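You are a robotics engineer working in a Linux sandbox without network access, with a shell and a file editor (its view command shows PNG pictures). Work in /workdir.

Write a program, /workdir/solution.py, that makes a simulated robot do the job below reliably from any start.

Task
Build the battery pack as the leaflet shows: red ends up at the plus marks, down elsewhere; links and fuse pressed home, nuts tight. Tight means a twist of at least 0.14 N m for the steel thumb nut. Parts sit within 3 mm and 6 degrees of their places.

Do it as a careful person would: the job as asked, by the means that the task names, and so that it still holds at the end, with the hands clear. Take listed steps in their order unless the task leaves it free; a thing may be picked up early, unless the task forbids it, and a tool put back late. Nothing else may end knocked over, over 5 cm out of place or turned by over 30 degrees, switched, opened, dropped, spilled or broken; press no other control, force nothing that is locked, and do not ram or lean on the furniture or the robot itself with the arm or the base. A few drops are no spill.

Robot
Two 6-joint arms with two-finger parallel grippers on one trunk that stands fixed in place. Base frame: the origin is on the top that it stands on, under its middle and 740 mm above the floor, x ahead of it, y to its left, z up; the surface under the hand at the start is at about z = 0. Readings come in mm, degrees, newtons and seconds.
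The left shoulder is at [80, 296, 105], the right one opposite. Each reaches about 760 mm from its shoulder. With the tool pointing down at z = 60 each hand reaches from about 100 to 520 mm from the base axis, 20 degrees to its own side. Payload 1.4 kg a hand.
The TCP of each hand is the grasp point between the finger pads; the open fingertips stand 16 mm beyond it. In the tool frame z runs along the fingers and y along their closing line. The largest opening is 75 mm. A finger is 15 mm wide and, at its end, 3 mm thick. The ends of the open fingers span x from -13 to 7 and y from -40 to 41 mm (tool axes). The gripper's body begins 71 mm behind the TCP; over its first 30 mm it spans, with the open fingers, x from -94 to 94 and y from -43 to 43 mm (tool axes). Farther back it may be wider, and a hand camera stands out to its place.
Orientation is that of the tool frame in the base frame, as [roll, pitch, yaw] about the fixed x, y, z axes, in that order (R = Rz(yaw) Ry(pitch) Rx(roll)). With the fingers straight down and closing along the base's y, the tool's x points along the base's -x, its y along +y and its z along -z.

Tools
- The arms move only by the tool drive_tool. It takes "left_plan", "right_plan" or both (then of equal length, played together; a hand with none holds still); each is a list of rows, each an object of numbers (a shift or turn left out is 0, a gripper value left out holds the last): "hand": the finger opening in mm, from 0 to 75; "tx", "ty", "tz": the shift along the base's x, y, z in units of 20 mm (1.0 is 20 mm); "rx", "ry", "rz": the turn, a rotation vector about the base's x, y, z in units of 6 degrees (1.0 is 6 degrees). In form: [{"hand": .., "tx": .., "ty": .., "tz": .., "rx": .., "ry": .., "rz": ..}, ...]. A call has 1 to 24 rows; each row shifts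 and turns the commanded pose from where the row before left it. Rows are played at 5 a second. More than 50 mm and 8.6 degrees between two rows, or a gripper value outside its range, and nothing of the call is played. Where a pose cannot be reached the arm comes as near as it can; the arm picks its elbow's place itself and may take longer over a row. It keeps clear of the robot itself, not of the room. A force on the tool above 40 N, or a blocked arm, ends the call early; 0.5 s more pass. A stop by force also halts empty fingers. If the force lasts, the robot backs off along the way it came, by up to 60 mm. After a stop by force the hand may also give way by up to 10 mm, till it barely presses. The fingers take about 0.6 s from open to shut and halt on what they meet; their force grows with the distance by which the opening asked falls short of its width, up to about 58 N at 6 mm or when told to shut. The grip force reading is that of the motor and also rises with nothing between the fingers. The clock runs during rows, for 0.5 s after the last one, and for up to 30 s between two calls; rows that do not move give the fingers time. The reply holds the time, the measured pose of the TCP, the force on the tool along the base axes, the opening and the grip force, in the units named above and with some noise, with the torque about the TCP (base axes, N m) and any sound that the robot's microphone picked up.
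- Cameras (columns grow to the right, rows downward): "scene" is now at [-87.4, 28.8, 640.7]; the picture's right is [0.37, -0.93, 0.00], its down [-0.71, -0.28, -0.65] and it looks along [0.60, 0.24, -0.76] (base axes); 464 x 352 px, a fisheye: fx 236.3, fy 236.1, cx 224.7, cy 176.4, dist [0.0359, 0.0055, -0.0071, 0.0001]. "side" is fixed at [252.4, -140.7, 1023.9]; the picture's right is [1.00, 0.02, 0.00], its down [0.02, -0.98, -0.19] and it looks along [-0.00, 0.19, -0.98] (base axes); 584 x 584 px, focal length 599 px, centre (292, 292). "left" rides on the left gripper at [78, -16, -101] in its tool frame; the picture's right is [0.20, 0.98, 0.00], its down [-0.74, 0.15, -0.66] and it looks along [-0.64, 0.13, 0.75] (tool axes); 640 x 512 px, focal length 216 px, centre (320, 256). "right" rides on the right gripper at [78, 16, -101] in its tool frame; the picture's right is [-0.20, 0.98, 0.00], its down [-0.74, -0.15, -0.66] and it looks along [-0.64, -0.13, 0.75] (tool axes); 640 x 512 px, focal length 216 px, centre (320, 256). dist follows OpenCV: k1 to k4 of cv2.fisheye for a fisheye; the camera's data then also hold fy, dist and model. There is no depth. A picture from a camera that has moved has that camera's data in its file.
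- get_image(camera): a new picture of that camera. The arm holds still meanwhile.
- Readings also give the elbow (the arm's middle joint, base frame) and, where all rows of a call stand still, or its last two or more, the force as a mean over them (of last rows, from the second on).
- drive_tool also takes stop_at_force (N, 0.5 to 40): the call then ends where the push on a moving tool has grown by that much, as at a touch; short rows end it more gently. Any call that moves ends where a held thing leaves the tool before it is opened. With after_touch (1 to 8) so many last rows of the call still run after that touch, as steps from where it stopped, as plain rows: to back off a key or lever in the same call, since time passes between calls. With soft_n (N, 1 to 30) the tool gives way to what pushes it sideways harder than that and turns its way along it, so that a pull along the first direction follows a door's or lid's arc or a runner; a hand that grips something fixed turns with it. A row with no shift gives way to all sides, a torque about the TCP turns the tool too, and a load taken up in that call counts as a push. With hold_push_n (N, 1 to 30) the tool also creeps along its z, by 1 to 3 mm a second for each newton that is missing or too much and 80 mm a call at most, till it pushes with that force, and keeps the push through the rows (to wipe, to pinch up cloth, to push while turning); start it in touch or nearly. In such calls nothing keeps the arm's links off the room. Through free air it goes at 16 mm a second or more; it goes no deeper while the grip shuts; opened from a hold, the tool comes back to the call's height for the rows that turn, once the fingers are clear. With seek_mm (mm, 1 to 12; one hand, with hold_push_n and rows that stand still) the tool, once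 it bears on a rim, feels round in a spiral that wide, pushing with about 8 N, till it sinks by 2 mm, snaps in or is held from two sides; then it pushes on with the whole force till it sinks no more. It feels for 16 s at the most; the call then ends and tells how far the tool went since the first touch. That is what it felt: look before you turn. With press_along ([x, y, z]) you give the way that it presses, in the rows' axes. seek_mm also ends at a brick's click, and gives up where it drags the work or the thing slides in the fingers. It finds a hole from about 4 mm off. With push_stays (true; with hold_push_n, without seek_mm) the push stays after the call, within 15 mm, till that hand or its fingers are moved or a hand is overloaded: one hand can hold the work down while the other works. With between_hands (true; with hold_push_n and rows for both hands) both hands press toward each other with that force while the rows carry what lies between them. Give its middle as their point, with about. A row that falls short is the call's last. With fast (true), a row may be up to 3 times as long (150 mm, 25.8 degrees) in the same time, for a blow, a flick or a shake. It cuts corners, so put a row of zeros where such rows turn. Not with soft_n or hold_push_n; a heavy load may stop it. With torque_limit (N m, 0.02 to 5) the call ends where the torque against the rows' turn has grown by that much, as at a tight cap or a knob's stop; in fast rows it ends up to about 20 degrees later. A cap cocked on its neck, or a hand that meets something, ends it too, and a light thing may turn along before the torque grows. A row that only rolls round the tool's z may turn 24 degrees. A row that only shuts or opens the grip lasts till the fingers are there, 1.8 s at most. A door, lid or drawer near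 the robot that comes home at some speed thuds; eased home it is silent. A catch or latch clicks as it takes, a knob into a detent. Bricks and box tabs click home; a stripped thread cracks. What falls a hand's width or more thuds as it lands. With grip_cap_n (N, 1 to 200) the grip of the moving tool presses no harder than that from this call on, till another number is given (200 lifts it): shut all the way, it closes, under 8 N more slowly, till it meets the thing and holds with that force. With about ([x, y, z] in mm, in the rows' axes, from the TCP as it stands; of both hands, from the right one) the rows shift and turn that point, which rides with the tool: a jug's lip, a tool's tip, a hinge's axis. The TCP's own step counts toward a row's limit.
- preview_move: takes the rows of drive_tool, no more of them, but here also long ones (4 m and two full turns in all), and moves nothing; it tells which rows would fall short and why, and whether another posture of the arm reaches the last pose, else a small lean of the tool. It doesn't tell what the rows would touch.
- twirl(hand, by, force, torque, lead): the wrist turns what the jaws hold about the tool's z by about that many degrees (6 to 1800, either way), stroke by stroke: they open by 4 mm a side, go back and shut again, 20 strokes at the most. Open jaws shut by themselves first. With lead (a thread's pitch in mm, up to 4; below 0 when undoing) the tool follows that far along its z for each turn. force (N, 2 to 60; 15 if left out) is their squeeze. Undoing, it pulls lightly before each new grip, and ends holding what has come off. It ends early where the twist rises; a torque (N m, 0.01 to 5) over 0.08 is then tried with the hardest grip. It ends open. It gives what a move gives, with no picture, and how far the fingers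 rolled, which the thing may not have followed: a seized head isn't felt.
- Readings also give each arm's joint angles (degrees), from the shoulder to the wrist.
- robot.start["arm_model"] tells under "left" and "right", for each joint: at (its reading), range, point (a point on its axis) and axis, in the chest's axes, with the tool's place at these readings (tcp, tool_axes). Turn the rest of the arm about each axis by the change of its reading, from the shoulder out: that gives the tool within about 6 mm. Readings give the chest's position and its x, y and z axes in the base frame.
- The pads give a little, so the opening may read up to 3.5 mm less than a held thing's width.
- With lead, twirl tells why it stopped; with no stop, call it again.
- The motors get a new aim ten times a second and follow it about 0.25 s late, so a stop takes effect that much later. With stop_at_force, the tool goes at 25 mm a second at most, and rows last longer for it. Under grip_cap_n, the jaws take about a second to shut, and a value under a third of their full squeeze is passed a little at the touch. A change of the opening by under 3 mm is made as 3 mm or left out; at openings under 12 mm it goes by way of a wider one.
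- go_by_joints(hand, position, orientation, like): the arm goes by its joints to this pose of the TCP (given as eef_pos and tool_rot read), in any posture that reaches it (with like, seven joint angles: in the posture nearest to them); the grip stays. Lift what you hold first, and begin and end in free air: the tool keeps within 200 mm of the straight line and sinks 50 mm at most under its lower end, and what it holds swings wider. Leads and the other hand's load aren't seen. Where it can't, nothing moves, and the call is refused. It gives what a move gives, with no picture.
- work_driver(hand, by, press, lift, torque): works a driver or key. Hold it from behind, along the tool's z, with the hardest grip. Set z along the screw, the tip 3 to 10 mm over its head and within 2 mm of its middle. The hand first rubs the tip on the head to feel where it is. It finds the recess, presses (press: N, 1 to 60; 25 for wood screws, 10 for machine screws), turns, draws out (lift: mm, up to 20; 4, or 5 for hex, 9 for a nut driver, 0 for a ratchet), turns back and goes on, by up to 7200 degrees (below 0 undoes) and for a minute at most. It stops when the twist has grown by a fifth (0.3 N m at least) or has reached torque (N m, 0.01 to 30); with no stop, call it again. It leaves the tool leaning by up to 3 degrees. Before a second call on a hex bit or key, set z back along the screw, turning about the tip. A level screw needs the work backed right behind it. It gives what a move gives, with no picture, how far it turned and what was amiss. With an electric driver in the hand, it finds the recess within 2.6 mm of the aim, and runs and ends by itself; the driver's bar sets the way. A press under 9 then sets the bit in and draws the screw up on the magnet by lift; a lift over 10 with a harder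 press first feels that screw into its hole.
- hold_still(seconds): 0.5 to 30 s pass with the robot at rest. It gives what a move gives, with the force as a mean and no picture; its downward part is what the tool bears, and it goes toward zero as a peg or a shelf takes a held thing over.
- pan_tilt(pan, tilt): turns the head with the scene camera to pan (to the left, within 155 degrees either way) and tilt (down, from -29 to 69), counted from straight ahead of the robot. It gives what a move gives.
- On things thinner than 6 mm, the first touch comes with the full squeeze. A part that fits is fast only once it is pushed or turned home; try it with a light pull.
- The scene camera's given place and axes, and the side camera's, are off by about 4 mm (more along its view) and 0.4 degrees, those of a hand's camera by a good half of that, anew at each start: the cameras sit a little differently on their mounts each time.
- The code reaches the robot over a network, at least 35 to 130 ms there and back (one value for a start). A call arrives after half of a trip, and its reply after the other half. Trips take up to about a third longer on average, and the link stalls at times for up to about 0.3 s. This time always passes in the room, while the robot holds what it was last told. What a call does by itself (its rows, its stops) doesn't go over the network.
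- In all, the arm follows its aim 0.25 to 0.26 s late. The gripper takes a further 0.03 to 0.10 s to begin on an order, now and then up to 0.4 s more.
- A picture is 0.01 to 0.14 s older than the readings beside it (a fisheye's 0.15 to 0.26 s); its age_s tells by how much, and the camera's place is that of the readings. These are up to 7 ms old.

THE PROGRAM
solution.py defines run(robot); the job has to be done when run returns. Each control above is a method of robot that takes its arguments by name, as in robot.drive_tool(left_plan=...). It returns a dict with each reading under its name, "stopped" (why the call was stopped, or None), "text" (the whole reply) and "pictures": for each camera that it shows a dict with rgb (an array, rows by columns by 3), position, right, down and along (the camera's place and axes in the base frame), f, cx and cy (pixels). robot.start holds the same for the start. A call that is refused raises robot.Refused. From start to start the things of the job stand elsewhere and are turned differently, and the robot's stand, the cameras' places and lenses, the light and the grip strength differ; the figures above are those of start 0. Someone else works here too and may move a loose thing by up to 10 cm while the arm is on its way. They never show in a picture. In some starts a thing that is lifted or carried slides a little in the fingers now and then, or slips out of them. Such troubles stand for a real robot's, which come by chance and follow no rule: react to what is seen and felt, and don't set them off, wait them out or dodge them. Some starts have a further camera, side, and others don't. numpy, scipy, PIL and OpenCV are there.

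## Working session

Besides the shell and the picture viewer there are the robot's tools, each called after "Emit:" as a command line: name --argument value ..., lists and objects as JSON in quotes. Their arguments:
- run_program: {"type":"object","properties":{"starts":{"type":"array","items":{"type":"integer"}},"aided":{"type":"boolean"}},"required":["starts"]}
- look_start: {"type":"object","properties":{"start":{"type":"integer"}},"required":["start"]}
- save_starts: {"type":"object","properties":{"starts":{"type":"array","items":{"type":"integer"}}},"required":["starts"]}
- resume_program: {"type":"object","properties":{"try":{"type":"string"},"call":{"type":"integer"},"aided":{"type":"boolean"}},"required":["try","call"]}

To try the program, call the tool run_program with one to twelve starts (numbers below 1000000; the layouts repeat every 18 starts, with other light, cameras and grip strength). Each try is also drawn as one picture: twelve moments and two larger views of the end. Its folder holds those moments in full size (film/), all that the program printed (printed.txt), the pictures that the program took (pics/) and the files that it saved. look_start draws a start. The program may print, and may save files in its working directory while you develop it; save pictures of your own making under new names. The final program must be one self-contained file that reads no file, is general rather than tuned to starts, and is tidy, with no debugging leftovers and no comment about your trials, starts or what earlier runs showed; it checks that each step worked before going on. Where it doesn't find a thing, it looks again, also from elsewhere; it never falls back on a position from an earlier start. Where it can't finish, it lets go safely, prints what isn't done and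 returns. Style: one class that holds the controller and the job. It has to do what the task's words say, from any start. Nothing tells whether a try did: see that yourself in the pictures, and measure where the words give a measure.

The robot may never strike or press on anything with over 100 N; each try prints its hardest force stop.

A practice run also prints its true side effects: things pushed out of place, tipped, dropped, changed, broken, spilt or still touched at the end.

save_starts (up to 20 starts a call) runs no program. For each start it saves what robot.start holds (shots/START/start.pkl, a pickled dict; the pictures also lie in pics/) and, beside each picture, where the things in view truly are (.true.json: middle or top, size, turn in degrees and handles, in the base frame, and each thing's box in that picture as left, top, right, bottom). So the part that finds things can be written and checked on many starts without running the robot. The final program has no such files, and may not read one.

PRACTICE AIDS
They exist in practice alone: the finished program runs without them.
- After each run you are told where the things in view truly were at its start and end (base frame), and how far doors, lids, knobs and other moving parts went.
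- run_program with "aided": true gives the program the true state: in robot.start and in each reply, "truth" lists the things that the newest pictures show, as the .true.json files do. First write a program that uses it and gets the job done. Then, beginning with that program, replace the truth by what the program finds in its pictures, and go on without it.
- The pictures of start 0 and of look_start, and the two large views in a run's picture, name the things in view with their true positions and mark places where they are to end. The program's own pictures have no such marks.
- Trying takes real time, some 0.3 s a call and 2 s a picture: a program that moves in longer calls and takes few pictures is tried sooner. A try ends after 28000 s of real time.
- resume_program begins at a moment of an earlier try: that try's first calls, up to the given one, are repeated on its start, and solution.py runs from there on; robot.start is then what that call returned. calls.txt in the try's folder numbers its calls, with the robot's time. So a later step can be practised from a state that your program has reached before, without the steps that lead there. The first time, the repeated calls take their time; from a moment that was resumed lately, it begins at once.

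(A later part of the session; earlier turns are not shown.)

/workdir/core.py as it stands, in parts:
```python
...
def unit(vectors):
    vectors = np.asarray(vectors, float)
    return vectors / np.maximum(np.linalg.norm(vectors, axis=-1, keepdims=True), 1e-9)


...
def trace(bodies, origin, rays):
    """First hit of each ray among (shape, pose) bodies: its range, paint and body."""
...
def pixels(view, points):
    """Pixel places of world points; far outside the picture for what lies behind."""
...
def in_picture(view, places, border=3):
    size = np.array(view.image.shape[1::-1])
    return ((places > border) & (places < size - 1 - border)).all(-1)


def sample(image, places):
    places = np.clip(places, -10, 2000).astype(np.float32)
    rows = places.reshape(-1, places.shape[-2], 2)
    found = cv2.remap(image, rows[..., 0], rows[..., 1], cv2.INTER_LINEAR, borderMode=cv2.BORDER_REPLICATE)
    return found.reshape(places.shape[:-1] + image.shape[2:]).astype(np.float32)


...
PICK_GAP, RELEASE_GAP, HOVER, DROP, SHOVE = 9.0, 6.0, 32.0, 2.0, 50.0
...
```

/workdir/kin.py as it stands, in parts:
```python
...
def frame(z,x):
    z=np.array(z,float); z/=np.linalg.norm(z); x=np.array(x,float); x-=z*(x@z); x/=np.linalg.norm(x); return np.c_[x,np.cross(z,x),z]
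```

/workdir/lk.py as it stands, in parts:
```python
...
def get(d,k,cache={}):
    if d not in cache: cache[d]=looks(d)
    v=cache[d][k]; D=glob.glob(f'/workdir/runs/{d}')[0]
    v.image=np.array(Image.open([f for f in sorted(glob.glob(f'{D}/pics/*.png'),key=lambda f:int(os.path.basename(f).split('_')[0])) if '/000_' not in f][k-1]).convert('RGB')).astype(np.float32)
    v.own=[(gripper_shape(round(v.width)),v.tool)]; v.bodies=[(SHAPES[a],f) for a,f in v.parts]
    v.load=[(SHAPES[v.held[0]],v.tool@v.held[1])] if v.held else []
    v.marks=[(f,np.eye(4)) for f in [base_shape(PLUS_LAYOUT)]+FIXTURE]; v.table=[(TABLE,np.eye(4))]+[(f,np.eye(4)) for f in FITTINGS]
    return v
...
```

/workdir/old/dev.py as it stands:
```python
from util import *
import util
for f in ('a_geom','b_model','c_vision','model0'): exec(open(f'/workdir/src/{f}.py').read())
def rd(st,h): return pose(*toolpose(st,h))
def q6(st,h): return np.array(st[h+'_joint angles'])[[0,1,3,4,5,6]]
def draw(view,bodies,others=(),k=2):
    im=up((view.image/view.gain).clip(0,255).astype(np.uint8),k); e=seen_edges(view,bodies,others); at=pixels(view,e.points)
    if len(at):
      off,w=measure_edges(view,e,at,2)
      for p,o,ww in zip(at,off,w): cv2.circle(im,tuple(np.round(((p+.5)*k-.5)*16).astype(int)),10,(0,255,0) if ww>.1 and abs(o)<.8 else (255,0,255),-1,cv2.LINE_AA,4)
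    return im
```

Emit:
run_program --starts '[162,163,164,165,166,167,168,169,170,171,172,173]' --aided true

```text
start 162: the program ran to its end; ended at 916 s after 677 calls; force stops 0; side effects: none; picture: runs/040_start162/film.png
truly, at the start (base frame, mm): light blue lithium cell middle [248.0, 354.0, 9.0], turned 0.0 degrees; light blue lithium cell middle [297.0, 353.0, 9.0], turned 0.0 degrees; light blue lithium cell middle [205.0, 243.0, 33.0], turned 61.0 degrees; light blue lithium cell middle [243.0, 194.0, 43.0], turned -179.0 degrees; light blue lithium cell middle [452.0, 193.0, 43.0], turned 124.0 degrees; light blue lithium cell middle [402.0, 182.0, 43.0], turned 166.0 degrees; light blue lithium cell middle [469.0, 86.0, 33.0], turned 169.0 degrees; light blue lithium cell middle [404.0, 223.0, 43.0], turned -90.0 degrees; white cell holder middle [253.0, 40.0, 22.0], turned -90.0 degrees; black spacer middle [472.0, -139.0, 7.0], turned 28.0 degrees; black spacer middle [454.0, -166.0, 17.0], turned -126.0 degrees; protection board middle [426.0, -39.0, 23.0], turned 93.0 degrees; orange link middle [320.0, -187.0, 17.0], turned 177.0 degrees; orange link middle [365.0, -279.0, 7.0], turned 170.0 degrees; orange link middle [78.0, -96.0, 7.0], turned -86.0 degrees; orange link middle [126.0, -213.0, 7.0], turned 177.0 degrees
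truly, at the end (base frame, mm): light blue lithium cell middle [327.0, 53.0, 50.0], turned 169.0 degrees; light blue lithium cell middle [326.0, -3.0, 50.0], turned -173.0 degrees; light blue lithium cell middle [362.0, 81.0, 50.0], turned -30.0 degrees; light blue lithium cell middle [326.0, 81.0, 50.0], turned 167.0 degrees; light blue lithium cell middle [362.0, 53.0, 50.0], turned 83.0 degrees; light blue lithium cell middle [362.0, 25.0, 50.0], turned 172.0 degrees; light blue lithium cell middle [362.0, -3.0, 50.0], turned 155.0 degrees; light blue lithium cell middle [326.0, 25.0, 50.0], turned -100.0 degrees; white cell holder middle [253.0, 40.0, 22.0], turned -90.0 degrees; black spacer middle [472.0, -139.0, 7.0], turned 28.0 degrees; black spacer middle [454.0, -166.0, 17.0], turned -126.0 degrees; protection board middle [426.0, -40.0, 23.0], turned 93.0 degrees; orange link middle [320.0, -187.0, 17.0], turned 177.0 degrees; orange link middle [365.0, -279.0, 7.0], turned 170.0 degrees; orange link middle [78.0, -96.0, 7.0], turned -86.0 degrees; orange link middle [126.0, -213.0, 7.0], turned 177.0 degrees
calls 677 pics 217 sim 916 cpu 157 wait 998

start 163: the program ran to its end; ended at 1432 s after 889 calls; force stops 0; side effects: none; picture: runs/040_start163/film.png
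truly, at the start (base frame, mm): light blue lithium cell middle [274.0, 126.0, 43.0], turned 48.0 degrees; light blue lithium cell middle [416.0, 225.0, 33.0], turned 57.0 degrees; light blue lithium cell middle [244.0, 277.0, 33.0], turned 98.0 degrees; light blue lithium cell middle [235.0, 143.0, 43.0], turned -4.0 degrees; light blue lithium cell middle [308.0, 217.0, 43.0], turned -90.0 degrees; light blue lithium cell middle [421.0, 112.0, 33.0], turned -39.0 degrees; light blue lithium cell middle [382.0, 131.0, 43.0], turned 67.0 degrees; light blue lithium cell middle [364.0, 95.0, 43.0], turned -178.0 degrees; white cell holder middle [203.0, -10.0, 22.0], turned -90.0 degrees; black spacer middle [364.0, -185.0, 17.0], turned -90.0 degrees; black spacer middle [327.0, -210.0, 17.0], turned -135.0 degrees; protection board middle [375.0, -10.0, 25.0], turned -90.0 degrees; orange link middle [155.0, -148.0, 13.0], turned -180.0 degrees; orange link middle [338.0, -300.0, 12.0], turned -110.0 degrees; orange link middle [276.0, -323.0, 7.0], turned -56.0 degrees; orange link middle [145.0, -258.0, 12.0], turned -177.0 degrees
truly, at the end (base frame, mm): light blue lithium cell middle [274.0, 126.0, 43.0], turned 48.0 degrees; light blue lithium cell middle [416.0, 225.0, 33.0], turned 57.0 degrees; light blue lithium cell middle [244.0, 277.0, 33.0], turned 98.0 degrees; light blue lithium cell middle [235.0, 143.0, 43.0], turned -4.0 degrees; light blue lithium cell middle [308.0, 217.0, 43.0], turned -90.0 degrees; light blue lithium cell middle [421.0, 112.0, 33.0], turned -39.0 degrees; light blue lithium cell middle [382.0, 131.0, 43.0], turned 67.0 degrees; light blue lithium cell middle [364.0, 95.0, 43.0], turned -178.0 degrees; white cell holder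 middle [295.0, -10.0, 78.0], turned -90.0 degrees; black spacer middle [295.0, 61.0, 89.0], turned -172.0 degrees; black spacer middle [295.0, -82.0, 89.0], turned -104.0 degrees; protection board middle [411.0, -291.0, 13.0], turned -111.0 degrees; orange link middle [294.0, -24.0, 84.0], turned 90.0 degrees; orange link middle [295.0, 4.0, 84.0], turned -90.0 degrees; orange link middle [294.0, 32.0, 84.0], turned 90.0 degrees; orange link middle [144.0, -258.0, 12.0], turned -177.0 degrees
calls 889 pics 310 sim 1432 cpu 198 wait 1330

start 164: the program ran to its end; ended at 2343 s after 1419 calls; force stops 0; side effects: none; picture: runs/040_start164/film.png
truly, at the start (base frame, mm): light blue lithium cell middle [157.0, 216.0, 33.0], turned -172.0 degrees; light blue lithium cell middle [324.0, 229.0, 33.0], turned -121.0 degrees; light blue lithium cell middle [168.0, 168.0, 43.0], turned 29.0 degrees; light blue lithium cell middle [174.0, 82.0, 43.0], turned 89.0 degrees; light blue lithium cell middle [431.0, 139.0, 33.0], turned -92.0 degrees; light blue lithium cell middle [321.0, 72.0, 43.0], turned 80.0 degrees; light blue lithium cell middle [388.0, 151.0, 43.0], turned 17.0 degrees; light blue lithium cell middle [428.0, 102.0, 33.0], turned -71.0 degrees; white cell holder middle [203.0, -60.0, 22.0], turned -90.0 degrees; black spacer middle [433.0, -19.0, 7.0], turned -38.0 degrees; black spacer middle [366.0, 50.0, 17.0], turned -167.0 degrees; protection board middle [375.0, -60.0, 25.0], turned -90.0 degrees; orange link middle [66.0, -164.0, 7.0], turned 28.0 degrees; orange link middle [334.0, -383.0, 7.0], turned 177.0 degrees; orange link middle [239.0, -188.0, 17.0], turned -24.0 degrees; orange link middle [152.0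, -365.0, 7.0], turned 112.0 degrees
truly, at the end (base frame, mm): light blue lithium cell middle [157.0, 216.0, 33.0], turned -172.0 degrees; light blue lithium cell middle [324.0, 229.0, 33.0], turned -121.0 degrees; light blue lithium cell middle [168.0, 168.0, 43.0], turned 29.0 degrees; light blue lithium cell middle [174.0, 82.0, 43.0], turned 89.0 degrees; light blue lithium cell middle [431.0, 139.0, 33.0], turned -92.0 degrees; light blue lithium cell middle [321.0, 72.0, 43.0], turned 80.0 degrees; light blue lithium cell middle [388.0, 151.0, 43.0], turned 17.0 degrees; light blue lithium cell middle [428.0, 102.0, 33.0], turned -71.0 degrees; white cell holder middle [296.0, -61.0, 78.0], turned -90.0 degrees; black spacer middle [295.0, -133.0, 89.0], turned 33.0 degrees; black spacer middle [295.0, 11.0, 89.0], turned 164.0 degrees; protection board middle [296.0, -60.0, 103.0], turned -90.0 degrees; orange link middle [66.0, -164.0, 7.0], turned 28.0 degrees; orange link middle [296.0, -75.0, 84.0], turned 90.0 degrees; orange link middle [296.0, -47.0, 84.0], turned -90.0 degrees; orange link middle [296.0, -19.0, 84.0], turned 90.0 degrees
calls 1419 pics 484 sim 2342 cpu 419 wait 2276

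start 165: the program ran to its end; ended at 1010 s after 705 calls; force stops 0; side effects: none; picture: runs/040_start165/film.png
truly, at the start (base frame, mm): light blue lithium cell middle [224.0, 8.0, 43.0], turned -4.0 degrees; light blue lithium cell middle [312.0, 23.0, 43.0], turned 38.0 degrees; light blue lithium cell middle [222.0, 91.0, 43.0], turned -134.0 degrees; light blue lithium cell middle [241.0, -27.0, 43.0], turned 45.0 degrees; light blue lithium cell middle [358.0, 67.0, 43.0], turned -90.0 degrees; light blue lithium cell middle [333.0, -46.0, 43.0], turned 89.0 degrees; light blue lithium cell middle [367.0, -40.0, 43.0], turned 41.0 degrees; light blue lithium cell middle [443.0, 2.0, 43.0], turned -172.0 degrees; white cell holder middle [253.0, -160.0, 22.0], turned -90.0 degrees; black spacer middle [468.0, -295.0, 7.0], turned -77.0 degrees; black spacer middle [387.0, -373.0, 17.0], turned 79.0 degrees; protection board middle [460.0, -117.0, 16.0], turned -89.0 degrees; orange link middle [287.0, -299.0, 17.0], turned -51.0 degrees; orange link middle [338.0, -440.0, 7.0], turned -93.0 degrees; orange link middle [149.0, -334.0, 7.0], turned 148.0 degrees; orange link middle [217.0, -532.0, 7.0], turned -130.0 degrees
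truly, at the end (base frame, mm): light blue lithium cell middle [363.0, -147.0, 50.0], turned -48.0 degrees; light blue lithium cell middle [327.0, -203.0, 50.0], turned 158.0 degrees; light blue lithium cell middle [363.0, -119.0, 50.0], turned 178.0 degrees; light blue lithium cell middle [327.0, -119.0, 50.0], turned -176.0 degrees; light blue lithium cell middle [327.0, -147.0, 50.0], turned -121.0 degrees; light blue lithium cell middle [363.0, -203.0, 50.0], turned 44.0 degrees; light blue lithium cell middle [327.0, -175.0, 50.0], turned 19.0 degrees; light blue lithium cell middle [363.0, -175.0, 50.0], turned 167.0 degrees; white cell holder middle [252.0, -160.0, 22.0], turned -89.0 degrees; black spacer middle [468.0, -295.0, 7.0], turned -77.0 degrees; black spacer middle [387.0, -373.0, 17.0], turned 79.0 degrees; protection board middle [461.0, -117.0, 16.0], turned -89.0 degrees; orange link middle [287.0, -299.0, 17.0], turned -51.0 degrees; orange link middle [338.0, -440.0, 7.0], turned -93.0 degrees; orange link middle [149.0, -334.0, 7.0], turned 148.0 degrees; orange link middle [217.0, -532.0, 7.0], turned -130.0 degrees
calls 705 pics 217 sim 1010 cpu 151 wait 1084

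start 166: the program ran to its end; ended at 1458 s after 1046 calls; force stops 0; side effects: none; picture: runs/040_start166/film.png
truly, at the start (base frame, mm): light blue lithium cell middle [227.0, 229.0, 43.0], turned 35.0 degrees; light blue lithium cell middle [175.0, 186.0, 9.0], turned -90.0 degrees; light blue lithium cell middle [201.0, 297.0, 9.0], turned 23.0 degrees; light blue lithium cell middle [358.0, 255.0, 43.0], turned 172.0 degrees; light blue lithium cell middle [469.0, 177.0, 33.0], turned -169.0 degrees; light blue lithium cell middle [427.0, 123.0, 43.0], turned -159.0 degrees; light blue lithium cell middle [448.0, -123.0, 43.0], turned -46.0 degrees; light blue lithium cell middle [478.0, 124.0, 33.0], turned 174.0 degrees; white cell holder middle [253.0, -10.0, 22.0], turned -90.0 degrees; black spacer middle [476.0, 34.0, 7.0], turned -177.0 degrees; black spacer middle [453.0, -228.0, 17.0], turned 126.0 degrees; protection board middle [425.0, -10.0, 25.0], turned -90.0 degrees; orange link middle [194.0, -186.0, 12.0], turned 180.0 degrees; orange link middle [343.0, -302.0, 9.0], turned -75.0 degrees; orange link middle [318.0, -205.0, 17.0], turned -174.0 degrees; orange link middle [200.0, -269.0, 12.0], turned 180.0 degrees
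truly, at the end (base frame, mm): light blue lithium cell middle [227.0, 229.0, 43.0], turned 35.0 degrees; light blue lithium cell middle [175.0, 186.0, 9.0], turned -90.0 degrees; light blue lithium cell middle [201.0, 297.0, 9.0], turned 23.0 degrees; light blue lithium cell middle [358.0, 255.0, 43.0], turned 172.0 degrees; light blue lithium cell middle [469.0, 177.0, 33.0], turned -169.0 degrees; light blue lithium cell middle [427.0, 123.0, 43.0], turned -159.0 degrees; light blue lithium cell middle [448.0, -123.0, 43.0], turned -46.0 degrees; light blue lithium cell middle [478.0, 124.0, 33.0], turned 174.0 degrees; white cell holder middle [344.0, -9.0, 78.0], turned -90.0 degrees; black spacer middle [345.0, 63.0, 89.0], turned -86.0 degrees; black spacer middle [345.0, -82.0, 89.0], turned 177.0 degrees; protection board middle [345.0, -9.0, 103.0], turned -90.0 degrees; orange link middle [344.0, -23.0, 84.0], turned -90.0 degrees; orange link middle [477.0, -141.0, 12.0], turned -180.0 degrees; orange link middle [344.0, 33.0, 84.0], turned -90.0 degrees; orange link middle [344.0, 5.0, 84.0], turned 90.0 degrees
calls 1046 pics 339 sim 1458 cpu 203 wait 1568

start 167: the program ran to its end; ended at 1479 s after 995 calls; force stops 0; side effects: none; picture: runs/040_start167/film.png
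truly, at the start (base frame, mm): light blue lithium cell middle [238.0, 202.0, 43.0], turned 165.0 degrees; light blue lithium cell middle [185.0, 241.0, 43.0], turned -123.0 degrees; light blue lithium cell middle [151.0, 290.0, 33.0], turned 13.0 degrees; light blue lithium cell middle [374.0, 376.0, 33.0], turned -177.0 degrees; light blue lithium cell middle [283.0, 201.0, 43.0], turned -141.0 degrees; light blue lithium cell middle [429.0, 291.0, 33.0], turned -80.0 degrees; light blue lithium cell middle [359.0, 203.0, 43.0], turned -174.0 degrees; light blue lithium cell middle [416.0, 211.0, 33.0], turned 120.0 degrees; white cell holder middle [203.0, 90.0, 22.0], turned -90.0 degrees; black spacer middle [380.0, -38.0, 17.0], turned 179.0 degrees; black spacer middle [380.0, -121.0, 17.0], turned 62.0 degrees; protection board middle [375.0, 90.0, 25.0], turned -90.0 degrees; orange link middle [352.0, -252.0, 7.0], turned -10.0 degrees; orange link middle [68.0, -86.0, 7.0], turned -114.0 degrees; orange link middle [185.0, -73.0, 17.0], turned -69.0 degrees; orange link middle [246.0, -200.0, 9.0], turned -105.0 degrees
truly, at the end (base frame, mm): light blue lithium cell middle [240.0, 231.0, 26.0], turned 174.0 degrees; light blue lithium cell middle [185.0, 241.0, 43.0], turned -122.0 degrees; light blue lithium cell middle [151.0, 290.0, 33.0], turned 13.0 degrees; light blue lithium cell middle [374.0, 376.0, 33.0], turned -177.0 degrees; light blue lithium cell middle [283.0, 201.0, 43.0], turned -141.0 degrees; light blue lithium cell middle [429.0, 291.0, 33.0], turned -80.0 degrees; light blue lithium cell middle [359.0, 203.0, 43.0], turned -174.0 degrees; light blue lithium cell middle [416.0, 211.0, 33.0], turned 120.0 degrees; white cell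 holder middle [295.0, 90.0, 78.0], turned -90.0 degrees; black spacer middle [296.0, 162.0, 89.0], turned 163.0 degrees; black spacer middle [295.0, 18.0, 89.0], turned 93.0 degrees; protection board middle [295.0, 91.0, 103.0], turned -90.0 degrees; orange link middle [295.0, 104.0, 84.0], turned 90.0 degrees; orange link middle [211.0, 189.0, 17.0], turned -84.0 degrees; orange link middle [295.0, 132.0, 84.0], turned -90.0 degrees; orange link middle [295.0, 76.0, 84.0], turned -90.0 degrees
calls 995 pics 318 sim 1479 cpu 198 wait 1535

start 168: the program ran to its end; ended at 2281 s after 1238 calls; force stops 0; side effects: none; picture: runs/040_start168/film.png
truly, at the start (base frame, mm): light blue lithium cell middle [262.0, 54.0, 43.0], turned 93.0 degrees; light blue lithium cell middle [232.0, 184.0, 43.0], turned 123.0 degrees; light blue lithium cell middle [346.0, 251.0, 9.0], turned 180.0 degrees; light blue lithium cell middle [173.0, 114.0, 9.0], turned 90.0 degrees; light blue lithium cell middle [445.0, 104.0, 43.0], turned -55.0 degrees; light blue lithium cell middle [454.0, 158.0, 43.0], turned 21.0 degrees; light blue lithium cell middle [357.0, 167.0, 43.0], turned -177.0 degrees; light blue lithium cell middle [494.0, 53.0, 9.0], turned 92.0 degrees; white cell holder middle [253.0, -60.0, 22.0], turned -90.0 degrees; black spacer middle [378.0, -263.0, 17.0], turned 114.0 degrees; black spacer middle [345.0, -257.0, 17.0], turned 88.0 degrees; protection board middle [465.0, -138.0, 14.0], turned -94.0 degrees; orange link middle [354.0, -323.0, 17.0], turned -86.0 degrees; orange link middle [225.0, -197.0, 17.0], turned 172.0 degrees; orange link middle [283.0, -182.0, 17.0], turned -94.0 degrees; orange link middle [169.0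, -331.0, 7.0], turned 13.0 degrees
truly, at the end (base frame, mm): light blue lithium cell middle [262.0, 54.0, 43.0], turned 93.0 degrees; light blue lithium cell middle [232.0, 184.0, 43.0], turned 123.0 degrees; light blue lithium cell middle [346.0, 251.0, 9.0], turned 180.0 degrees; light blue lithium cell middle [173.0, 114.0, 9.0], turned 90.0 degrees; light blue lithium cell middle [445.0, 104.0, 43.0], turned -55.0 degrees; light blue lithium cell middle [454.0, 158.0, 43.0], turned 21.0 degrees; light blue lithium cell middle [358.0, 167.0, 43.0], turned -177.0 degrees; light blue lithium cell middle [494.0, 53.0, 9.0], turned 92.0 degrees; white cell holder middle [345.0, -61.0, 78.0], turned -90.0 degrees; black spacer middle [345.0, 11.0, 89.0], turned -151.0 degrees; black spacer middle [345.0, -132.0, 89.0], turned 104.0 degrees; protection board middle [465.0, -138.0, 14.0], turned -94.0 degrees; orange link middle [345.0, -19.0, 84.0], turned -90.0 degrees; orange link middle [345.0, -75.0, 84.0], turned 90.0 degrees; orange link middle [283.0, -182.0, 17.0], turned -94.0 degrees; orange link middle [345.0, -47.0, 84.0], turned 90.0 degrees
calls 1238 pics 437 sim 2281 cpu 333 wait 2030

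start 169: the program ran to its end; ended at 2439 s after 1522 calls; force stops 0; side effects: none; picture: runs/040_start169/film.png
truly, at the start (base frame, mm): light blue lithium cell middle [286.0, 180.0, 33.0], turned -74.0 degrees; light blue lithium cell middle [266.0, 10.0, 43.0], turned 2.0 degrees; light blue lithium cell middle [172.0, 28.0, 43.0], turned -132.0 degrees; light blue lithium cell middle [222.0, 15.0, 43.0], turned -90.0 degrees; light blue lithium cell middle [308.0, 117.0, 43.0], turned -90.0 degrees; light blue lithium cell middle [400.0, 120.0, 43.0], turned 99.0 degrees; light blue lithium cell middle [396.0, 35.0, 43.0], turned -169.0 degrees; light blue lithium cell middle [310.0, 39.0, 43.0], turned -10.0 degrees; white cell holder middle [203.0, -110.0, 22.0], turned -90.0 degrees; black spacer middle [417.0, -310.0, 7.0], turned -151.0 degrees; black spacer middle [426.0, -125.0, 7.0], turned 38.0 degrees; protection board middle [375.0, -110.0, 25.0], turned -90.0 degrees; orange link middle [333.0, -353.0, 17.0], turned 22.0 degrees; orange link middle [238.0, -303.0, 17.0], turned -95.0 degrees; orange link middle [271.0, -429.0, 7.0], turned 168.0 degrees; steel thumb nut middle [284.0, -222.0, 17.0], turned 102.0 degrees
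truly, at the end (base frame, mm): light blue lithium cell middle [286.0, 180.0, 33.0], turned -74.0 degrees; light blue lithium cell middle [266.0, 10.0, 43.0], turned 2.0 degrees; light blue lithium cell middle [172.0, 28.0, 43.0], turned -132.0 degrees; light blue lithium cell middle [222.0, 15.0, 43.0], turned -90.0 degrees; light blue lithium cell middle [308.0, 117.0, 43.0], turned -90.0 degrees; light blue lithium cell middle [400.0, 120.0, 43.0], turned 99.0 degrees; light blue lithium cell middle [395.0, 35.0, 43.0], turned -168.0 degrees; light blue lithium cell middle [310.0, 39.0, 43.0], turned -10.0 degrees; white cell holder middle [295.0, -110.0, 78.0], turned 90.0 degrees; black spacer middle [295.0, -38.0, 89.0], turned -98.0 degrees; black spacer middle [296.0, -182.0, 89.0], turned 8.0 degrees; protection board middle [295.0, -109.0, 103.0], turned -90.0 degrees; orange link middle [295.0, -68.0, 84.0], turned 91.0 degrees; orange link middle [295.0, -96.0, 84.0], turned -90.0 degrees; orange link middle [295.0, -124.0, 84.0], turned 90.0 degrees; orange link middle [178.0, -400.0, 7.0], turned -86.0 degrees
calls 1522 pics 533 sim 2439 cpu 393 wait 2660

start 170: the program ran to its end; ended at 985 s after 692 calls; force stops 0; side effects: none; picture: runs/040_start170/film.png
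truly, at the start (base frame, mm): light blue lithium cell middle [213.0, 421.0, 33.0], turned 126.0 degrees; light blue lithium cell middle [254.0, 397.0, 43.0], turned -60.0 degrees; light blue lithium cell middle [298.0, 454.0, 9.0], turned -1.0 degrees; light blue lithium cell middle [372.0, 402.0, 43.0], turned -137.0 degrees; light blue lithium cell middle [407.0, 290.0, 43.0], turned 2.0 degrees; light blue lithium cell middle [448.0, 308.0, 43.0], turned 157.0 degrees; light blue lithium cell middle [342.0, 276.0, 43.0], turned 173.0 degrees; light blue lithium cell middle [476.0, 231.0, 33.0], turned -107.0 degrees; white cell holder middle [253.0, 140.0, 22.0], turned -90.0 degrees; black spacer middle [387.0, -70.0, 17.0], turned -176.0 degrees; black spacer middle [464.0, -85.0, 6.0], turned -89.0 degrees; protection board middle [425.0, 140.0, 25.0], turned -90.0 degrees; orange link middle [295.0, -45.0, 17.0], turned -60.0 degrees; orange link middle [314.0, -143.0, 7.0], turned -101.0 degrees; orange link middle [136.0, -64.0, 7.0], turned 112.0 degrees; orange link middle [177.0, -148.0, 7.0], turned 151.0 degrees
truly, at the end (base frame, mm): light blue lithium cell middle [363.0, 181.0, 50.0], turned 177.0 degrees; light blue lithium cell middle [327.0, 181.0, 50.0], turned -133.0 degrees; light blue lithium cell middle [327.0, 97.0, 50.0], turned 158.0 degrees; light blue lithium cell middle [363.0, 126.0, 50.0], turned 165.0 degrees; light blue lithium cell middle [362.0, 153.0, 50.0], turned -27.0 degrees; light blue lithium cell middle [363.0, 98.0, 50.0], turned 127.0 degrees; light blue lithium cell middle [326.0, 125.0, 50.0], turned 143.0 degrees; light blue lithium cell middle [327.0, 153.0, 50.0], turned 138.0 degrees; white cell holder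 middle [253.0, 140.0, 22.0], turned -90.0 degrees; black spacer middle [387.0, -70.0, 17.0], turned -176.0 degrees; black spacer middle [464.0, -85.0, 6.0], turned -89.0 degrees; protection board middle [425.0, 140.0, 25.0], turned -90.0 degrees; orange link middle [295.0, -45.0, 17.0], turned -61.0 degrees; orange link middle [314.0, -143.0, 7.0], turned -101.0 degrees; orange link middle [136.0, -64.0, 7.0], turned 112.0 degrees; orange link middle [177.0, -148.0, 7.0], turned 151.0 degrees
calls 692 pics 209 sim 985 cpu 154 wait 1007

start 171: the program ran to its end; ended at 1936 s after 1278 calls; force stops 0; side effects: none; picture: runs/040_start171/film.png
truly, at the start (base frame, mm): light blue lithium cell middle [324.0, 184.0, 43.0], turned -159.0 degrees; light blue lithium cell middle [228.0, 269.0, 43.0], turned 147.0 degrees; light blue lithium cell middle [404.0, 326.0, 33.0], turned -72.0 degrees; light blue lithium cell middle [224.0, 183.0, 43.0], turned 110.0 degrees; light blue lithium cell middle [477.0, 154.0, 33.0], turned 45.0 degrees; light blue lithium cell middle [365.0, 185.0, 43.0], turned -102.0 degrees; light blue lithium cell middle [450.0, 206.0, 43.0], turned -14.0 degrees; light blue lithium cell middle [472.0, -14.0, 33.0], turned 136.0 degrees; white cell holder middle [253.0, 40.0, 22.0], turned -90.0 degrees; black spacer middle [452.0, -186.0, 17.0], turned -57.0 degrees; black spacer middle [435.0, -135.0, 17.0], turned 33.0 degrees; protection board middle [425.0, 40.0, 25.0], turned -90.0 degrees; orange link middle [109.0, -61.0, 7.0], turned -40.0 degrees; orange link middle [121.0, -148.0, 7.0], turned 116.0 degrees; orange link middle [307.0, -75.0, 17.0], turned 102.0 degrees; orange link middle [247.0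, -244.0, 13.0], turned -90.0 degrees
truly, at the end (base frame, mm): light blue lithium cell middle [324.0, 184.0, 43.0], turned -159.0 degrees; light blue lithium cell middle [228.0, 269.0, 43.0], turned 147.0 degrees; light blue lithium cell middle [404.0, 326.0, 33.0], turned -72.0 degrees; light blue lithium cell middle [224.0, 183.0, 43.0], turned 110.0 degrees; light blue lithium cell middle [477.0, 155.0, 33.0], turned 45.0 degrees; light blue lithium cell middle [365.0, 185.0, 43.0], turned -102.0 degrees; light blue lithium cell middle [450.0, 206.0, 43.0], turned -14.0 degrees; light blue lithium cell middle [472.0, -14.0, 33.0], turned 136.0 degrees; white cell holder middle [345.0, 40.0, 78.0], turned 90.0 degrees; black spacer middle [345.0, -32.0, 89.0], turned -28.0 degrees; black spacer middle [346.0, 112.0, 89.0], turned -1.0 degrees; protection board middle [345.0, 40.0, 103.0], turned -90.0 degrees; orange link middle [345.0, 82.0, 84.0], turned 91.0 degrees; orange link middle [261.0, 82.0, 19.0], turned -89.0 degrees; orange link middle [345.0, 26.0, 84.0], turned 90.0 degrees; orange link middle [344.0, 54.0, 84.0], turned -90.0 degrees
calls 1278 pics 453 sim 1936 cpu 302 wait 2094

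start 172: the program ran to its end; ended at 1651 s after 1047 calls; force stops 0; side effects: none; picture: runs/040_start172/film.png
truly, at the start (base frame, mm): light blue lithium cell middle [170.0, 172.0, 9.0], turned 90.0 degrees; light blue lithium cell middle [247.0, 253.0, 9.0], turned -180.0 degrees; light blue lithium cell middle [363.0, 204.0, 43.0], turned 56.0 degrees; light blue lithium cell middle [299.0, 221.0, 33.0], turned -130.0 degrees; light blue lithium cell middle [472.0, 89.0, 33.0], turned 77.0 degrees; light blue lithium cell middle [341.0, 61.0, 43.0], turned -167.0 degrees; light blue lithium cell middle [478.0, 125.0, 33.0], turned -31.0 degrees; light blue lithium cell middle [474.0, 170.0, 33.0], turned -55.0 degrees; white cell holder middle [253.0, -60.0, 22.0], turned -90.0 degrees; black spacer middle [392.0, -205.0, 17.0], turned -138.0 degrees; black spacer middle [380.0, -282.0, 17.0], turned -34.0 degrees; protection board middle [425.0, -60.0, 25.0], turned -90.0 degrees; orange link middle [176.0, -161.0, 7.0], turned 36.0 degrees; orange link middle [295.0, -245.0, 17.0], turned 15.0 degrees; orange link middle [193.0, -217.0, 9.0], turned 166.0 degrees; orange link middle [163.0, -303.0, 7.0], turned -162.0 degrees
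truly, at the end (base frame, mm): light blue lithium cell middle [170.0, 172.0, 9.0], turned 90.0 degrees; light blue lithium cell middle [247.0, 253.0, 9.0], turned -180.0 degrees; light blue lithium cell middle [363.0, 204.0, 43.0], turned 56.0 degrees; light blue lithium cell middle [299.0, 221.0, 33.0], turned -130.0 degrees; light blue lithium cell middle [472.0, 89.0, 33.0], turned 77.0 degrees; light blue lithium cell middle [341.0, 61.0, 43.0], turned -167.0 degrees; light blue lithium cell middle [478.0, 125.0, 33.0], turned -31.0 degrees; light blue lithium cell middle [474.0, 170.0, 33.0], turned -55.0 degrees; white cell holder middle [345.0, -60.0, 78.0], turned -90.0 degrees; black spacer middle [346.0, 12.0, 89.0], turned -106.0 degrees; black spacer middle [345.0, -132.0, 89.0], turned 6.0 degrees; protection board middle [345.0, -60.0, 103.0], turned -91.0 degrees; orange link middle [344.0, -74.0, 84.0], turned 89.0 degrees; orange link middle [292.0, -234.0, 17.0], turned 43.0 degrees; orange link middle [345.0, -18.0, 84.0], turned 89.0 degrees; orange link middle [345.0, -46.0, 84.0], turned 90.0 degrees
calls 1047 pics 383 sim 1651 cpu 235 wait 1637

start 173: the program ran to its end; ended at 965 s after 666 calls; force stops 0; side effects: none; picture: runs/040_start173/film.png
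truly, at the start (base frame, mm): light blue lithium cell middle [426.0, 407.0, 43.0], turned -132.0 degrees; light blue lithium cell middle [467.0, 409.0, 33.0], turned -59.0 degrees; light blue lithium cell middle [223.0, 398.0, 43.0], turned -31.0 degrees; light blue lithium cell middle [301.0, 405.0, 43.0], turned 89.0 degrees; light blue lithium cell middle [423.0, 267.0, 43.0], turned -152.0 degrees; light blue lithium cell middle [471.0, 231.0, 33.0], turned 62.0 degrees; light blue lithium cell middle [470.0, 323.0, 33.0], turned -23.0 degrees; light blue lithium cell middle [363.0, 259.0, 43.0], turned 42.0 degrees; white cell holder middle [253.0, 140.0, 22.0], turned -90.0 degrees; black spacer middle [392.0, -65.0, 17.0], turned 76.0 degrees; black spacer middle [427.0, 15.0, 17.0], turned -178.0 degrees; protection board middle [425.0, 140.0, 25.0], turned -90.0 degrees; orange link middle [96.0, 33.0, 7.0], turned 84.0 degrees; orange link middle [216.0, -25.0, 17.0], turned -175.0 degrees; orange link middle [324.0, -178.0, 7.0], turned 1.0 degrees; orange link middle [93.0, -130.0, 7.0], turned 81.0 degrees
truly, at the end (base frame, mm): light blue lithium cell middle [327.0, 154.0, 50.0], turned -97.0 degrees; light blue lithium cell middle [363.0, 126.0, 50.0], turned 171.0 degrees; light blue lithium cell middle [327.0, 183.0, 50.0], turned -121.0 degrees; light blue lithium cell middle [363.0, 182.0, 50.0], turned -138.0 degrees; light blue lithium cell middle [363.0, 98.0, 50.0], turned 124.0 degrees; light blue lithium cell middle [328.0, 98.0, 50.0], turned -62.0 degrees; light blue lithium cell middle [363.0, 154.0, 50.0], turned -8.0 degrees; light blue lithium cell middle [327.0, 127.0, 50.0], turned -37.0 degrees; white cell holder middle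 [253.0, 140.0, 22.0], turned -90.0 degrees; black spacer middle [392.0, -65.0, 17.0], turned 76.0 degrees; black spacer middle [427.0, 15.0, 17.0], turned -178.0 degrees; protection board middle [425.0, 140.0, 25.0], turned -90.0 degrees; orange link middle [96.0, 33.0, 7.0], turned 84.0 degrees; orange link middle [216.0, -25.0, 17.0], turned -175.0 degrees; orange link middle [324.0, -178.0, 7.0], turned 1.0 degrees; orange link middle [93.0, -130.0, 7.0], turned 81.0 degrees
calls 666 pics 243 sim 965 cpu 156 wait 1058
```

```bash
cd /workdir; cat > st.sh <<'E'
#!/bin/bash
# st.sh RUN : stress summary
for d in runs/$1_start*; do echo "== ${d##*start} snaps $(grep -c 'heard: snap' $d/out.txt) tight $(grep -c 'tight True' $d/out.txt)"; grep -n "Trying anew\|FORCED\|STAGE F\|Not done\|is built" $d/out.txt | grep -v "is not in the" | sed 's/Trying anew: //; s/the //g; s/ *FORCED DROP \([a-z]*\).*/DROP-\1/; s/ as it was thought to lie//; s/had to be //; s/ out of its spot//' | awk -F: '{ if ($2!=p) printf "%s:%s%s|", $1,$2,$3; else printf "+"; p=$2 }' | cut -c1-${W:-900}; echo; done
E
chmod +x st.sh; ./st.sh 040
```

```text
== 162 snaps 0 tight 0
21:DROP-cell|+++588:The battery pack is built.|

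== 163 snaps 3 tight 0
68:DROP-link|++352:spacer is not seen.|378:DROP-spacer|404:spacer pushed.|++549:DROP-board|561:board is not seen.|619:DROP-board|681:a board looked for again.|682:STAGE FAILED board|683:Not done board; nuts; fuse.|

== 164 snaps 4 tight 0
24:DROP-holder|87:a holder looked for again.|165:DROP-link|++538:spacer is not seen.|666:DROP-nut|678:nut is not seen.|737:DROP-nut|+821:nut cannot be put down so.|833:nut was left as it hung.|871:nut is not seen.|1042:fuse is not seen.|1067:DROP-fuse|+1190:The battery pack is built.|

== 165 snaps 0 tight 0
22:DROP-cell|+++580:The battery pack is built.|

== 166 snaps 4 tight 0
61:DROP-link|++344:DROP-spacer|498:DROP-board|+605:DROP-nut|652:nut is not seen.|705:DROP-nut|+788:DROP-fuse|+914:The battery pack is built.|

== 167 snaps 4 tight 0
58:DROP-link|++474:DROP-nut|++661:nut pushed.|750:DROP-fuse|+850:The battery pack is built.|

== 168 snaps 3 tight 0
22:DROP-holder|153:DROP-link|++520:DROP-spacer|541:left hand missed spacer.|571:right hand missed spacer.|632:a spacer looked for again.|637:spacer is not seen.|698:a spacer looked for again.|+725:no way to handle spacer.|745:right hand missed spacer.|+785:left hand missed spacer.|846:a spacer looked for again.|+872:STAGE FAILED spacers|873:Not done spacers; board; nuts; fuse.|

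== 169 snaps 4 tight 0
21:DROP-holder|102:DROP-link|227:link was left as it hung.|329:DROP-link|+655:DROP-board|+794:DROP-nut|++914:nut is not seen.|975:a nut looked for again.|980:nut is not seen.|1068:no way to handle fuse.|1092:fuse pushed.|+1142:DROP-fuse|+1277:The battery pack is built.|

== 170 snaps 0 tight 0
186:DROP-cell|+++556:The battery pack is built.|

== 171 snaps 4 tight 0
20:DROP-holder|247:DROP-link|++631:DROP-spacer|+698:spacer is not seen.|790:DROP-nut|++952:a nut looked for again.|953:STAGE FAILED nuts|974:DROP-fuse|+1106:The battery pack is built.|

== 172 snaps 4 tight 0
21:DROP-holder|104:DROP-link|++396:DROP-spacer|524:nut is not seen.|578:DROP-nut|+681:nut is not seen.|738:DROP-nut|751:way to nut is blocked.|843:DROP-fuse|+939:The battery pack is built.|

== 173 snaps 0 tight 0
21:DROP-cell|+++602:The battery pack is built.|
```

```bash
cd /workdir && f(){ echo "== $1"; sed -n "$2" runs/040_start$1/out.txt | cut -c1-150 | grep -v "$3"; }; f 168 '512,552p' "settle"; f 163 '545,650p' "^  look\|settle"; f 171 '870,955p' "^  look\|settle"
```

```text
== 168
   drive 608 {} 0.0 1.0s went [-0.4 -0.2 0.5] F [2.9 1.1 2.1] w11.2 g52
  look 204 r sure 0.74/147 [-0.2 0.5 0.4 -0.1 -0.0 -0.1] tcp [30.9 -202.3 30.1]
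   load e0.97/19 o0.96 slip [0.0 0.0 -0.0 0.0 0.0 -0.0] w11.2 at [32.8 -202.4 9.8] z [0.0 0.0] yaw -0.0 ERR [-0.2 -0.4 -0.2]
  look 205 r sure 0.81/137 [0.1 -0.8 0.0 -0.0 -0.0 0.1] tcp [30.8 -202.8 61.1]
   load e0.98/15 o0.93 slip [0.0 -0.0 0.0 0.0 0.0 -0.0] w11.2 at [32.7 -202.8 40.8] z [0.1 0.0] yaw -0.1 ERR [-0.3 0.2 -0.2]
== call 611 t=871 spacer 1 cpu 124 MB 334
 plan 0.2s ('right', 'fit_in', 'tilt', 20, '[-1.3 70.7 102.3]', 'cost 0.9', False)
   drive 613 {} 0.0 1.0s went [0.5 0.2 -0.4] F [0.5 0.5 1.0] w0.0 g38
   FORCED DROP spacer [  1.  70. 138.] w 0.0
Trying anew: the spacer is not in the right hand.
  look 206 l sure 0.91/324 [-0.1 -0.3 -0.2 0.1 -0.0 0.1] tcp [18.9 78.2 167.2]
  look 207 l sure 0.88/358 [0.8 0.5 -0.9 -0.1 0.2 -0.1] tcp [10.5 46.1 161.3]
  look 208 l sure 0.92/438 [0.1 -0.3 1.0 0.1 0.2 0.0] tcp [-42.3 40.0 127.9]
   standing 3 right spacer e0.88/145 o0.28 [0.0 -0.4 -0.3] 0.2deg ERR [0.0 1.0 0.0]
 detect 3 views 1s sp[-81 62 16]
   TRUE [([0, 71, 89], 0)] EST [([-74, 62, 16], 89)]
== call 620 t=895 spacer 1 cpu 126 MB 334
 plan 1.9s ('left', 'pick', 'tilt', -34, '[-80.0 66.1 30.6]', 'cost 10.6', 'w11 awkward')
  look 209 l sure 0.87/460 [0.1 -0.8 1.0 0.0 0.1 -0.0] tcp [-78.7 68.3 61.7]
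   sight spacer OK e0.70/31 o0.70 moved [0.0 0.2 -0.0] 0.1deg 
  look 210 l sure 0.89/430 [-0.4 0.3 -0.1 -0.1 0.1 -0.0] tcp [-80.4 66.3 43.8]
   sight spacer OK e0.37/53 o0.71 moved [-0.0 0.0 -0.0] 0.1deg 
  look 211 l sure 0.90/396 [-0.2 0.3 -0.2 -0.1 0.1 0.2] tcp [-80.0 65.8 30.5]
   sight spacer OK e0.21/52 o0.64 moved [-0.0 -0.2 0.0] 0.1deg 
   drive 635 {} 0.0 1.2s went [0.8 1.9 2.2] F [-0.8 -1.8 0.9] w0.0 g35
   drive 636 {} 20.0 1.0s went [-0.1 0.0 -0.5] F [-0.6 1.5 0.6] w20.1 g0
Trying anew: the left hand missed the spacer.
  look 212 r sure 0.83/163 [-0.8 0.5 0.1 -0.1 0.0 -0.0] tcp [-70.3 102.2 51.2]
  look 213 r sure 0.94/91 [-0.1 -0.1 0.8 -0.0 0.1 -0.1] tcp [-77.4 97.5 57.7]
  look 214 r sure 0.91/157 [0.4 -1.0 0.5 -0.1 0.1 -0.0] tcp [-92.1 71.7 71.4]
 detect 3 views 3s 
   TRUE [([0, 71, 89], 0)] EST []
  look 215 l sure 0.90/573 [0.4 -0.8 -0.0 0.1 0.1 -0.0] tcp [-87.6 135.5 114.0]
  look 216 l sure 0.90/485 [-0.7 0.9 -0.4 -0.3 0.1 -0.1] tcp [-128.3 23.5 125.2]
  look 217 l sure 0.81/255 [-2.1 0.6 -0.1 0.1 0.1 -0.1] tcp [62.4 61.8 129.4]
  look 218 r sure 0.83/468 [0.1 -0.1 0.2 -0.1 0.1 -0.0] tcp [-173.3 -74.2 106.4]
  look 219 r sure 0.82/375 [0.3 0.1 0.3 0.2 0.0 -0.1] tcp [-106.8 60.6 107.5]
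  look 220 r sure 0.79/285 [-0.8 -1.0 0.7 0.1 -0.0 0.3] tcp [-125.8 93.4 106.5]
== 163
   load e0.85/157 o0.67 slip [-0.0 -0.0 0.0 -0.0 0.0 -0.0] w24.8 at [79.9 1.3 48.3] z [0.1 -0.2] yaw 0.1 ERR [-0.1 0.3 0.1]
== call 658 t=912 board 1 cpu 123 MB 334
 plan 0.1s ('left', 'fit_in', 'tilt', 20, '[0.0 1.4 117.8]', 'cost 0.7', False)
   drive 660 {} 0.0 1.0s went [-0.2 1.1 -1.2] F [2.1 -2.5 1.5] w0.0 g45
   FORCED DROP board [  4.   2. 144.] w 0.0
Trying anew: the board is not in the left hand.
   standing 3 WRONG board e0.04/570 o0.00 BAD [-0.1 -0.1 -0.3] 0.1deg 
 detect 3 views 2s bo[85 -11 22]
   TRUE [([85, -9, 18], 176)] EST [([85, -11, 29], 0)]
== call 669 t=937 board 1 cpu 126 MB 334
 plan 0.5s ('right', 'pick', 'tilt', 10, '[84.6 -11.6 42.8]', 'cost 7.0', 'w25')
   sight board NO e0.16/216 o0.15 BAD moved [-0.4 0.3 0.0] 0.1deg ERR [-0.1 -1.6 10.9]
Trying anew: the board is not seen as it was thought to lie.
 detect 3 views 3s 
   TRUE [([85, -9, 18], 176)] EST []
 detect 11 views 11s 
   TRUE [([85, -9, 18], 176)] EST []
 detect 31 views 15s bo[85 -8 27]t
   TRUE [([85, -9, 18], 176)] EST [([85, -9, 20], 175)]
== call 747 t=1126 board 1 cpu 162 MB 431
 plan 0.1s ('left', 'pick', 'tilt', 14, '[94.8 23.8 32.0]', 'cost 5.5', 'w40')
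   sight board OK e0.88/127 o0.24 moved [0.2 0.1 -0.2] 0.3deg ERR [-0.1 0.4 1.6]
   sight board OK e0.67/127 o0.11 moved [-0.1 0.0 -0.2] 0.3deg ERR [-0.1 0.5 1.4]
   sight board OK e0.48/127 o0.07 BAD moved [-0.1 0.0 -0.2] 0.3deg ERR [-0.1 0.5 1.4]
   drive 765 {} 0.0 1.5s went [0.4 -0.2 0.2] F [0.6 -0.9 2.2] w38.9 g58
   load e0.48/85 o0.07 BAD slip [0.0 0.0 0.0 0.0 -0.0 0.0] w38.9 at [86.1 -7.1 26.1] z [-2.5 -2.8] yaw 163.5 ERR [0.8 1.6 1.3]
   load e0.77/85 o0.11 FAR slip [-1.6 -0.0 1.5 0.0 -0.2 0.1] w38.9 at [85.4 -8.7 54.8] z [-2.6 -3.0] yaw 163.4 ERR [0.1 -0.1 -0.0]
== call 768 t=1165 board 1 cpu 165 MB 431
 plan 0.3s ('left', 'hand_over', 'tilt', 98, '[18.6 -189.5 195.1]', 'cost 3.9', 'w25')
   drive 770 {} 0.0 1.0s went [-0.4 -0.4 -0.1] F [3.2 -3.8 -0.5] w0.0 g44
   FORCED DROP board [ 112. -169.  121.] w 0.0
Trying anew: the board is not in the left hand.
 detect 3 views 0s 
   TRUE [([116, -281, 13], 151)] EST []
 detect 11 views 1s 
   TRUE [([116, -281, 13], 151)] EST []
== 171
== call 969 t=1346 nut 1 cpu 224 MB 338
 plan 2.8s ('left', 'pick', 'tilt', -6, '[131.8 89.8 18.5]', 'cost 14.0', 'w19 awkward')
   sight nut OK e0.76/42 o0.80 moved [0.4 0.1 -0.0] 0.1deg 
   sight nut OK e0.58/47 o0.68 moved [-0.0 -0.1 0.0] 0.2deg 
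   sight nut OK e0.53/49 o0.61 moved [0.1 0.3 -0.0] 0.2deg 
   drive 984 {} 0.0 0.9s went [-0.1 -0.3 0.3] F [4.4 -2.4 -0.8] w19.1 g55
   load e0.54/14 o0.62 FAR slip [-1.5 0.0 11.6 -0.0 0.1 0.0] w19.1 at [128.3 87.8 -2.4] z [32.5 47.2] yaw -35.6 
   load e0.46/44 o0.53 FAR slip [-2.0 -0.0 -1.2 0.0 -1.4 0.0] w19.1 at [128.6 85.9 30.7] z [32.3 47.3] yaw -13.2 
== call 987 t=1374 nut 1 cpu 228 MB 338
 plan 1.0s ('left', 'put_down', 'tilt', -6, '[-29.6 298.9 30.8]', 'cost 12.1', 'w19')
   [988 drive_tool] heard: thud
   drive 989 {} 0.0 1.0s went [0.2 0.4 0.2] F [2.6 -1.8 1.0] w0.0 g39
   FORCED DROP nut [171.  89. 134.] w 0.0
Trying anew: the nut is not in the left hand.
 detect 3 views 1s 
   TRUE [] EST []
 detect 11 views 12s 
   TRUE [] EST []
 detect 31 views 13s 
   TRUE [] EST []
== call 1067 t=1571 nut 1 cpu 265 MB 478
 detect 20 views 11s 
   TRUE [] EST []
Trying anew: a nut had to be looked for again.
STAGE FAILED nuts
== call 1115 t=1686 fuse 1 cpu 281 MB 478
 plan 1.3s ('left', 'pick', 'tilt', 20, '[-35.8 -198.0 28.3]', 'cost 6.2', 'w19')
```

```bash
cd /workdir && sed -n '549,681p' runs/040_start163/out.txt | grep -o "look [0-9]* .\|detect.*" | tr '\n' ' ' | sed 's/look //g' | cut -c1-900; echo; cat > /tmp/x.py <<'E'
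import sys; sys.path.insert(0,'/workdir')
from lk import *
import re
def rng(r,a,b): 
    L=open(f'/workdir/runs/{r}/out.txt').read().split('\n')[a:b]; return [int(m[1]) for l in L if (m:=re.match(r'  look (\d+)',l))]
for r,ks,p in (('040_start163',rng('040_start163',549,606),(85,-9,24)),('040_start163',rng('040_start163',619,681),(116,-281,18)),('039_start150',range(355,386),(89,-9,24)),('039_start147',range(447,478),(76,23,23))):
    out=[]
    for k in ks:
        v=get(r,k); P=np.array(p)+np.random.normal(size=(40,3))*(2,4,0); at=pixels(v,P)
        if not in_picture(v,at,3).all(): continue
        d=P-v.frame[:3,3]; t=trace(v.marks+v.bodies+v.own,v.frame[:3,3],unit(d))[0]
        if (t<np.linalg.norm(d,axis=1)-12).any(): continue
        c=np.median(sample(v.image,at)/v.gain,0); h=cv2.cvtColor((c/255).astype(np.float32)[None,None],cv2.COLOR_RGB2HSV)[0,0]
        out.append('%s%d:%.0f/%.2f/%.2f'%(v.hand[0],k,*h))
    print(r,' '.join(out))
E
python /tmp/x.py; ls runs/040_start171/film
```

```text
220 r 221 r 222 r detect 3 views 2s bo[85 -11 22] 223 r 224 r 225 r 226 r detect 3 views 3s  227 l 228 l 229 l 230 l 231 l 232 r 233 r 234 r detect 11 views 11s  235 l 236 l 237 l 238 l 239 l 240 l 241 l 242 l 243 l 244 r 245 r 246 r 247 r 248 r 249 r 250 r 251 r 252 r 253 r 254 r detect 31 views 15s bo[85 -8 27]t 255 l 256 l 257 l 258 l 259 l 260 r 261 r 262 r detect 3 views 0s  263 r 264 r 265 r 266 r 267 r 268 r 269 r 270 r detect 11 views 1s  271 l 272 l 273 l 274 l 275 l 276 l 277 l 278 l 279 l 280 l 281 l 282 r 283 r 284 r 285 r 286 r 287 r 288 r 289 r 290 r detect 31 views 9s  291 l 292 l 293 l 294 l 295 l 296 l 297 l 298 l 299 l 300 l 301 l 302 l 303 r 304 r 305 r 306 r 307 r 308 r 309 r 310 r detect 20 views 10s  

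040_start163 r220:51/0.42/0.67 r222:51/0.41/0.72 l228:51/0.45/0.68 l229:51/0.43/0.54 l230:51/0.41/0.62 l231:51/0.46/0.62 r232:52/0.39/0.73 r234:51/0.43/0.60 l239:51/0.46/0.62 l240:51/0.42/0.62 r244:52/0.39/0.67 r246:52/0.38/0.68 r250:51/0.49/0.73 r253:52/0.43/0.58 l255:52/0.42/0.56 l256:51/0.51/0.48
040_start163 r262:52/0.60/0.45 r263:52/0.48/0.45 r264:52/0.48/0.49 r266:51/0.55/0.42 r268:52/0.54/0.43 r270:52/0.46/0.52 l272:40/0.08/0.75 l278:50/0.40/0.48 l280:51/0.49/0.44 r283:52/0.48/0.49 r284:52/0.47/0.52 r287:52/0.54/0.39 r288:52/0.48/0.49 r289:54/0.03/0.87 l294:37/0.02/0.82 l298:51/0.52/0.46 l300:49/0.21/0.67 r303:51/0.54/0.52 r305:52/0.48/0.51 r306:52/0.48/0.50 r307:52/0.48/0.49
039_start150 l360:51/0.36/0.64 r362:51/0.36/0.76 r364:50/0.37/0.66 r365:52/0.41/0.63 l367:51/0.36/0.70 l368:52/0.36/0.65 l373:52/0.37/0.59 r377:51/0.37/0.69 r379:51/0.34/0.66 r380:51/0.36/0.61 r383:50/0.35/0.67 r385:51/0.37/0.59
039_start147 l451:51/0.38/0.71 l452:51/0.41/0.62 r457:51/0.36/0.64 l460:52/0.40/0.73 l462:52/0.39/0.70 r467:51/0.40/0.61 r468:51/0.40/0.52 r476:51/0.43/0.50
00_0s.png
01_55s.png
02_96s.png
03_201s.png
04_321s.png
05_446s.png
06_692s.png
07_902s.png
08_1119s.png
09_1379s.png
10_1613s.png
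11_1936s.png
```

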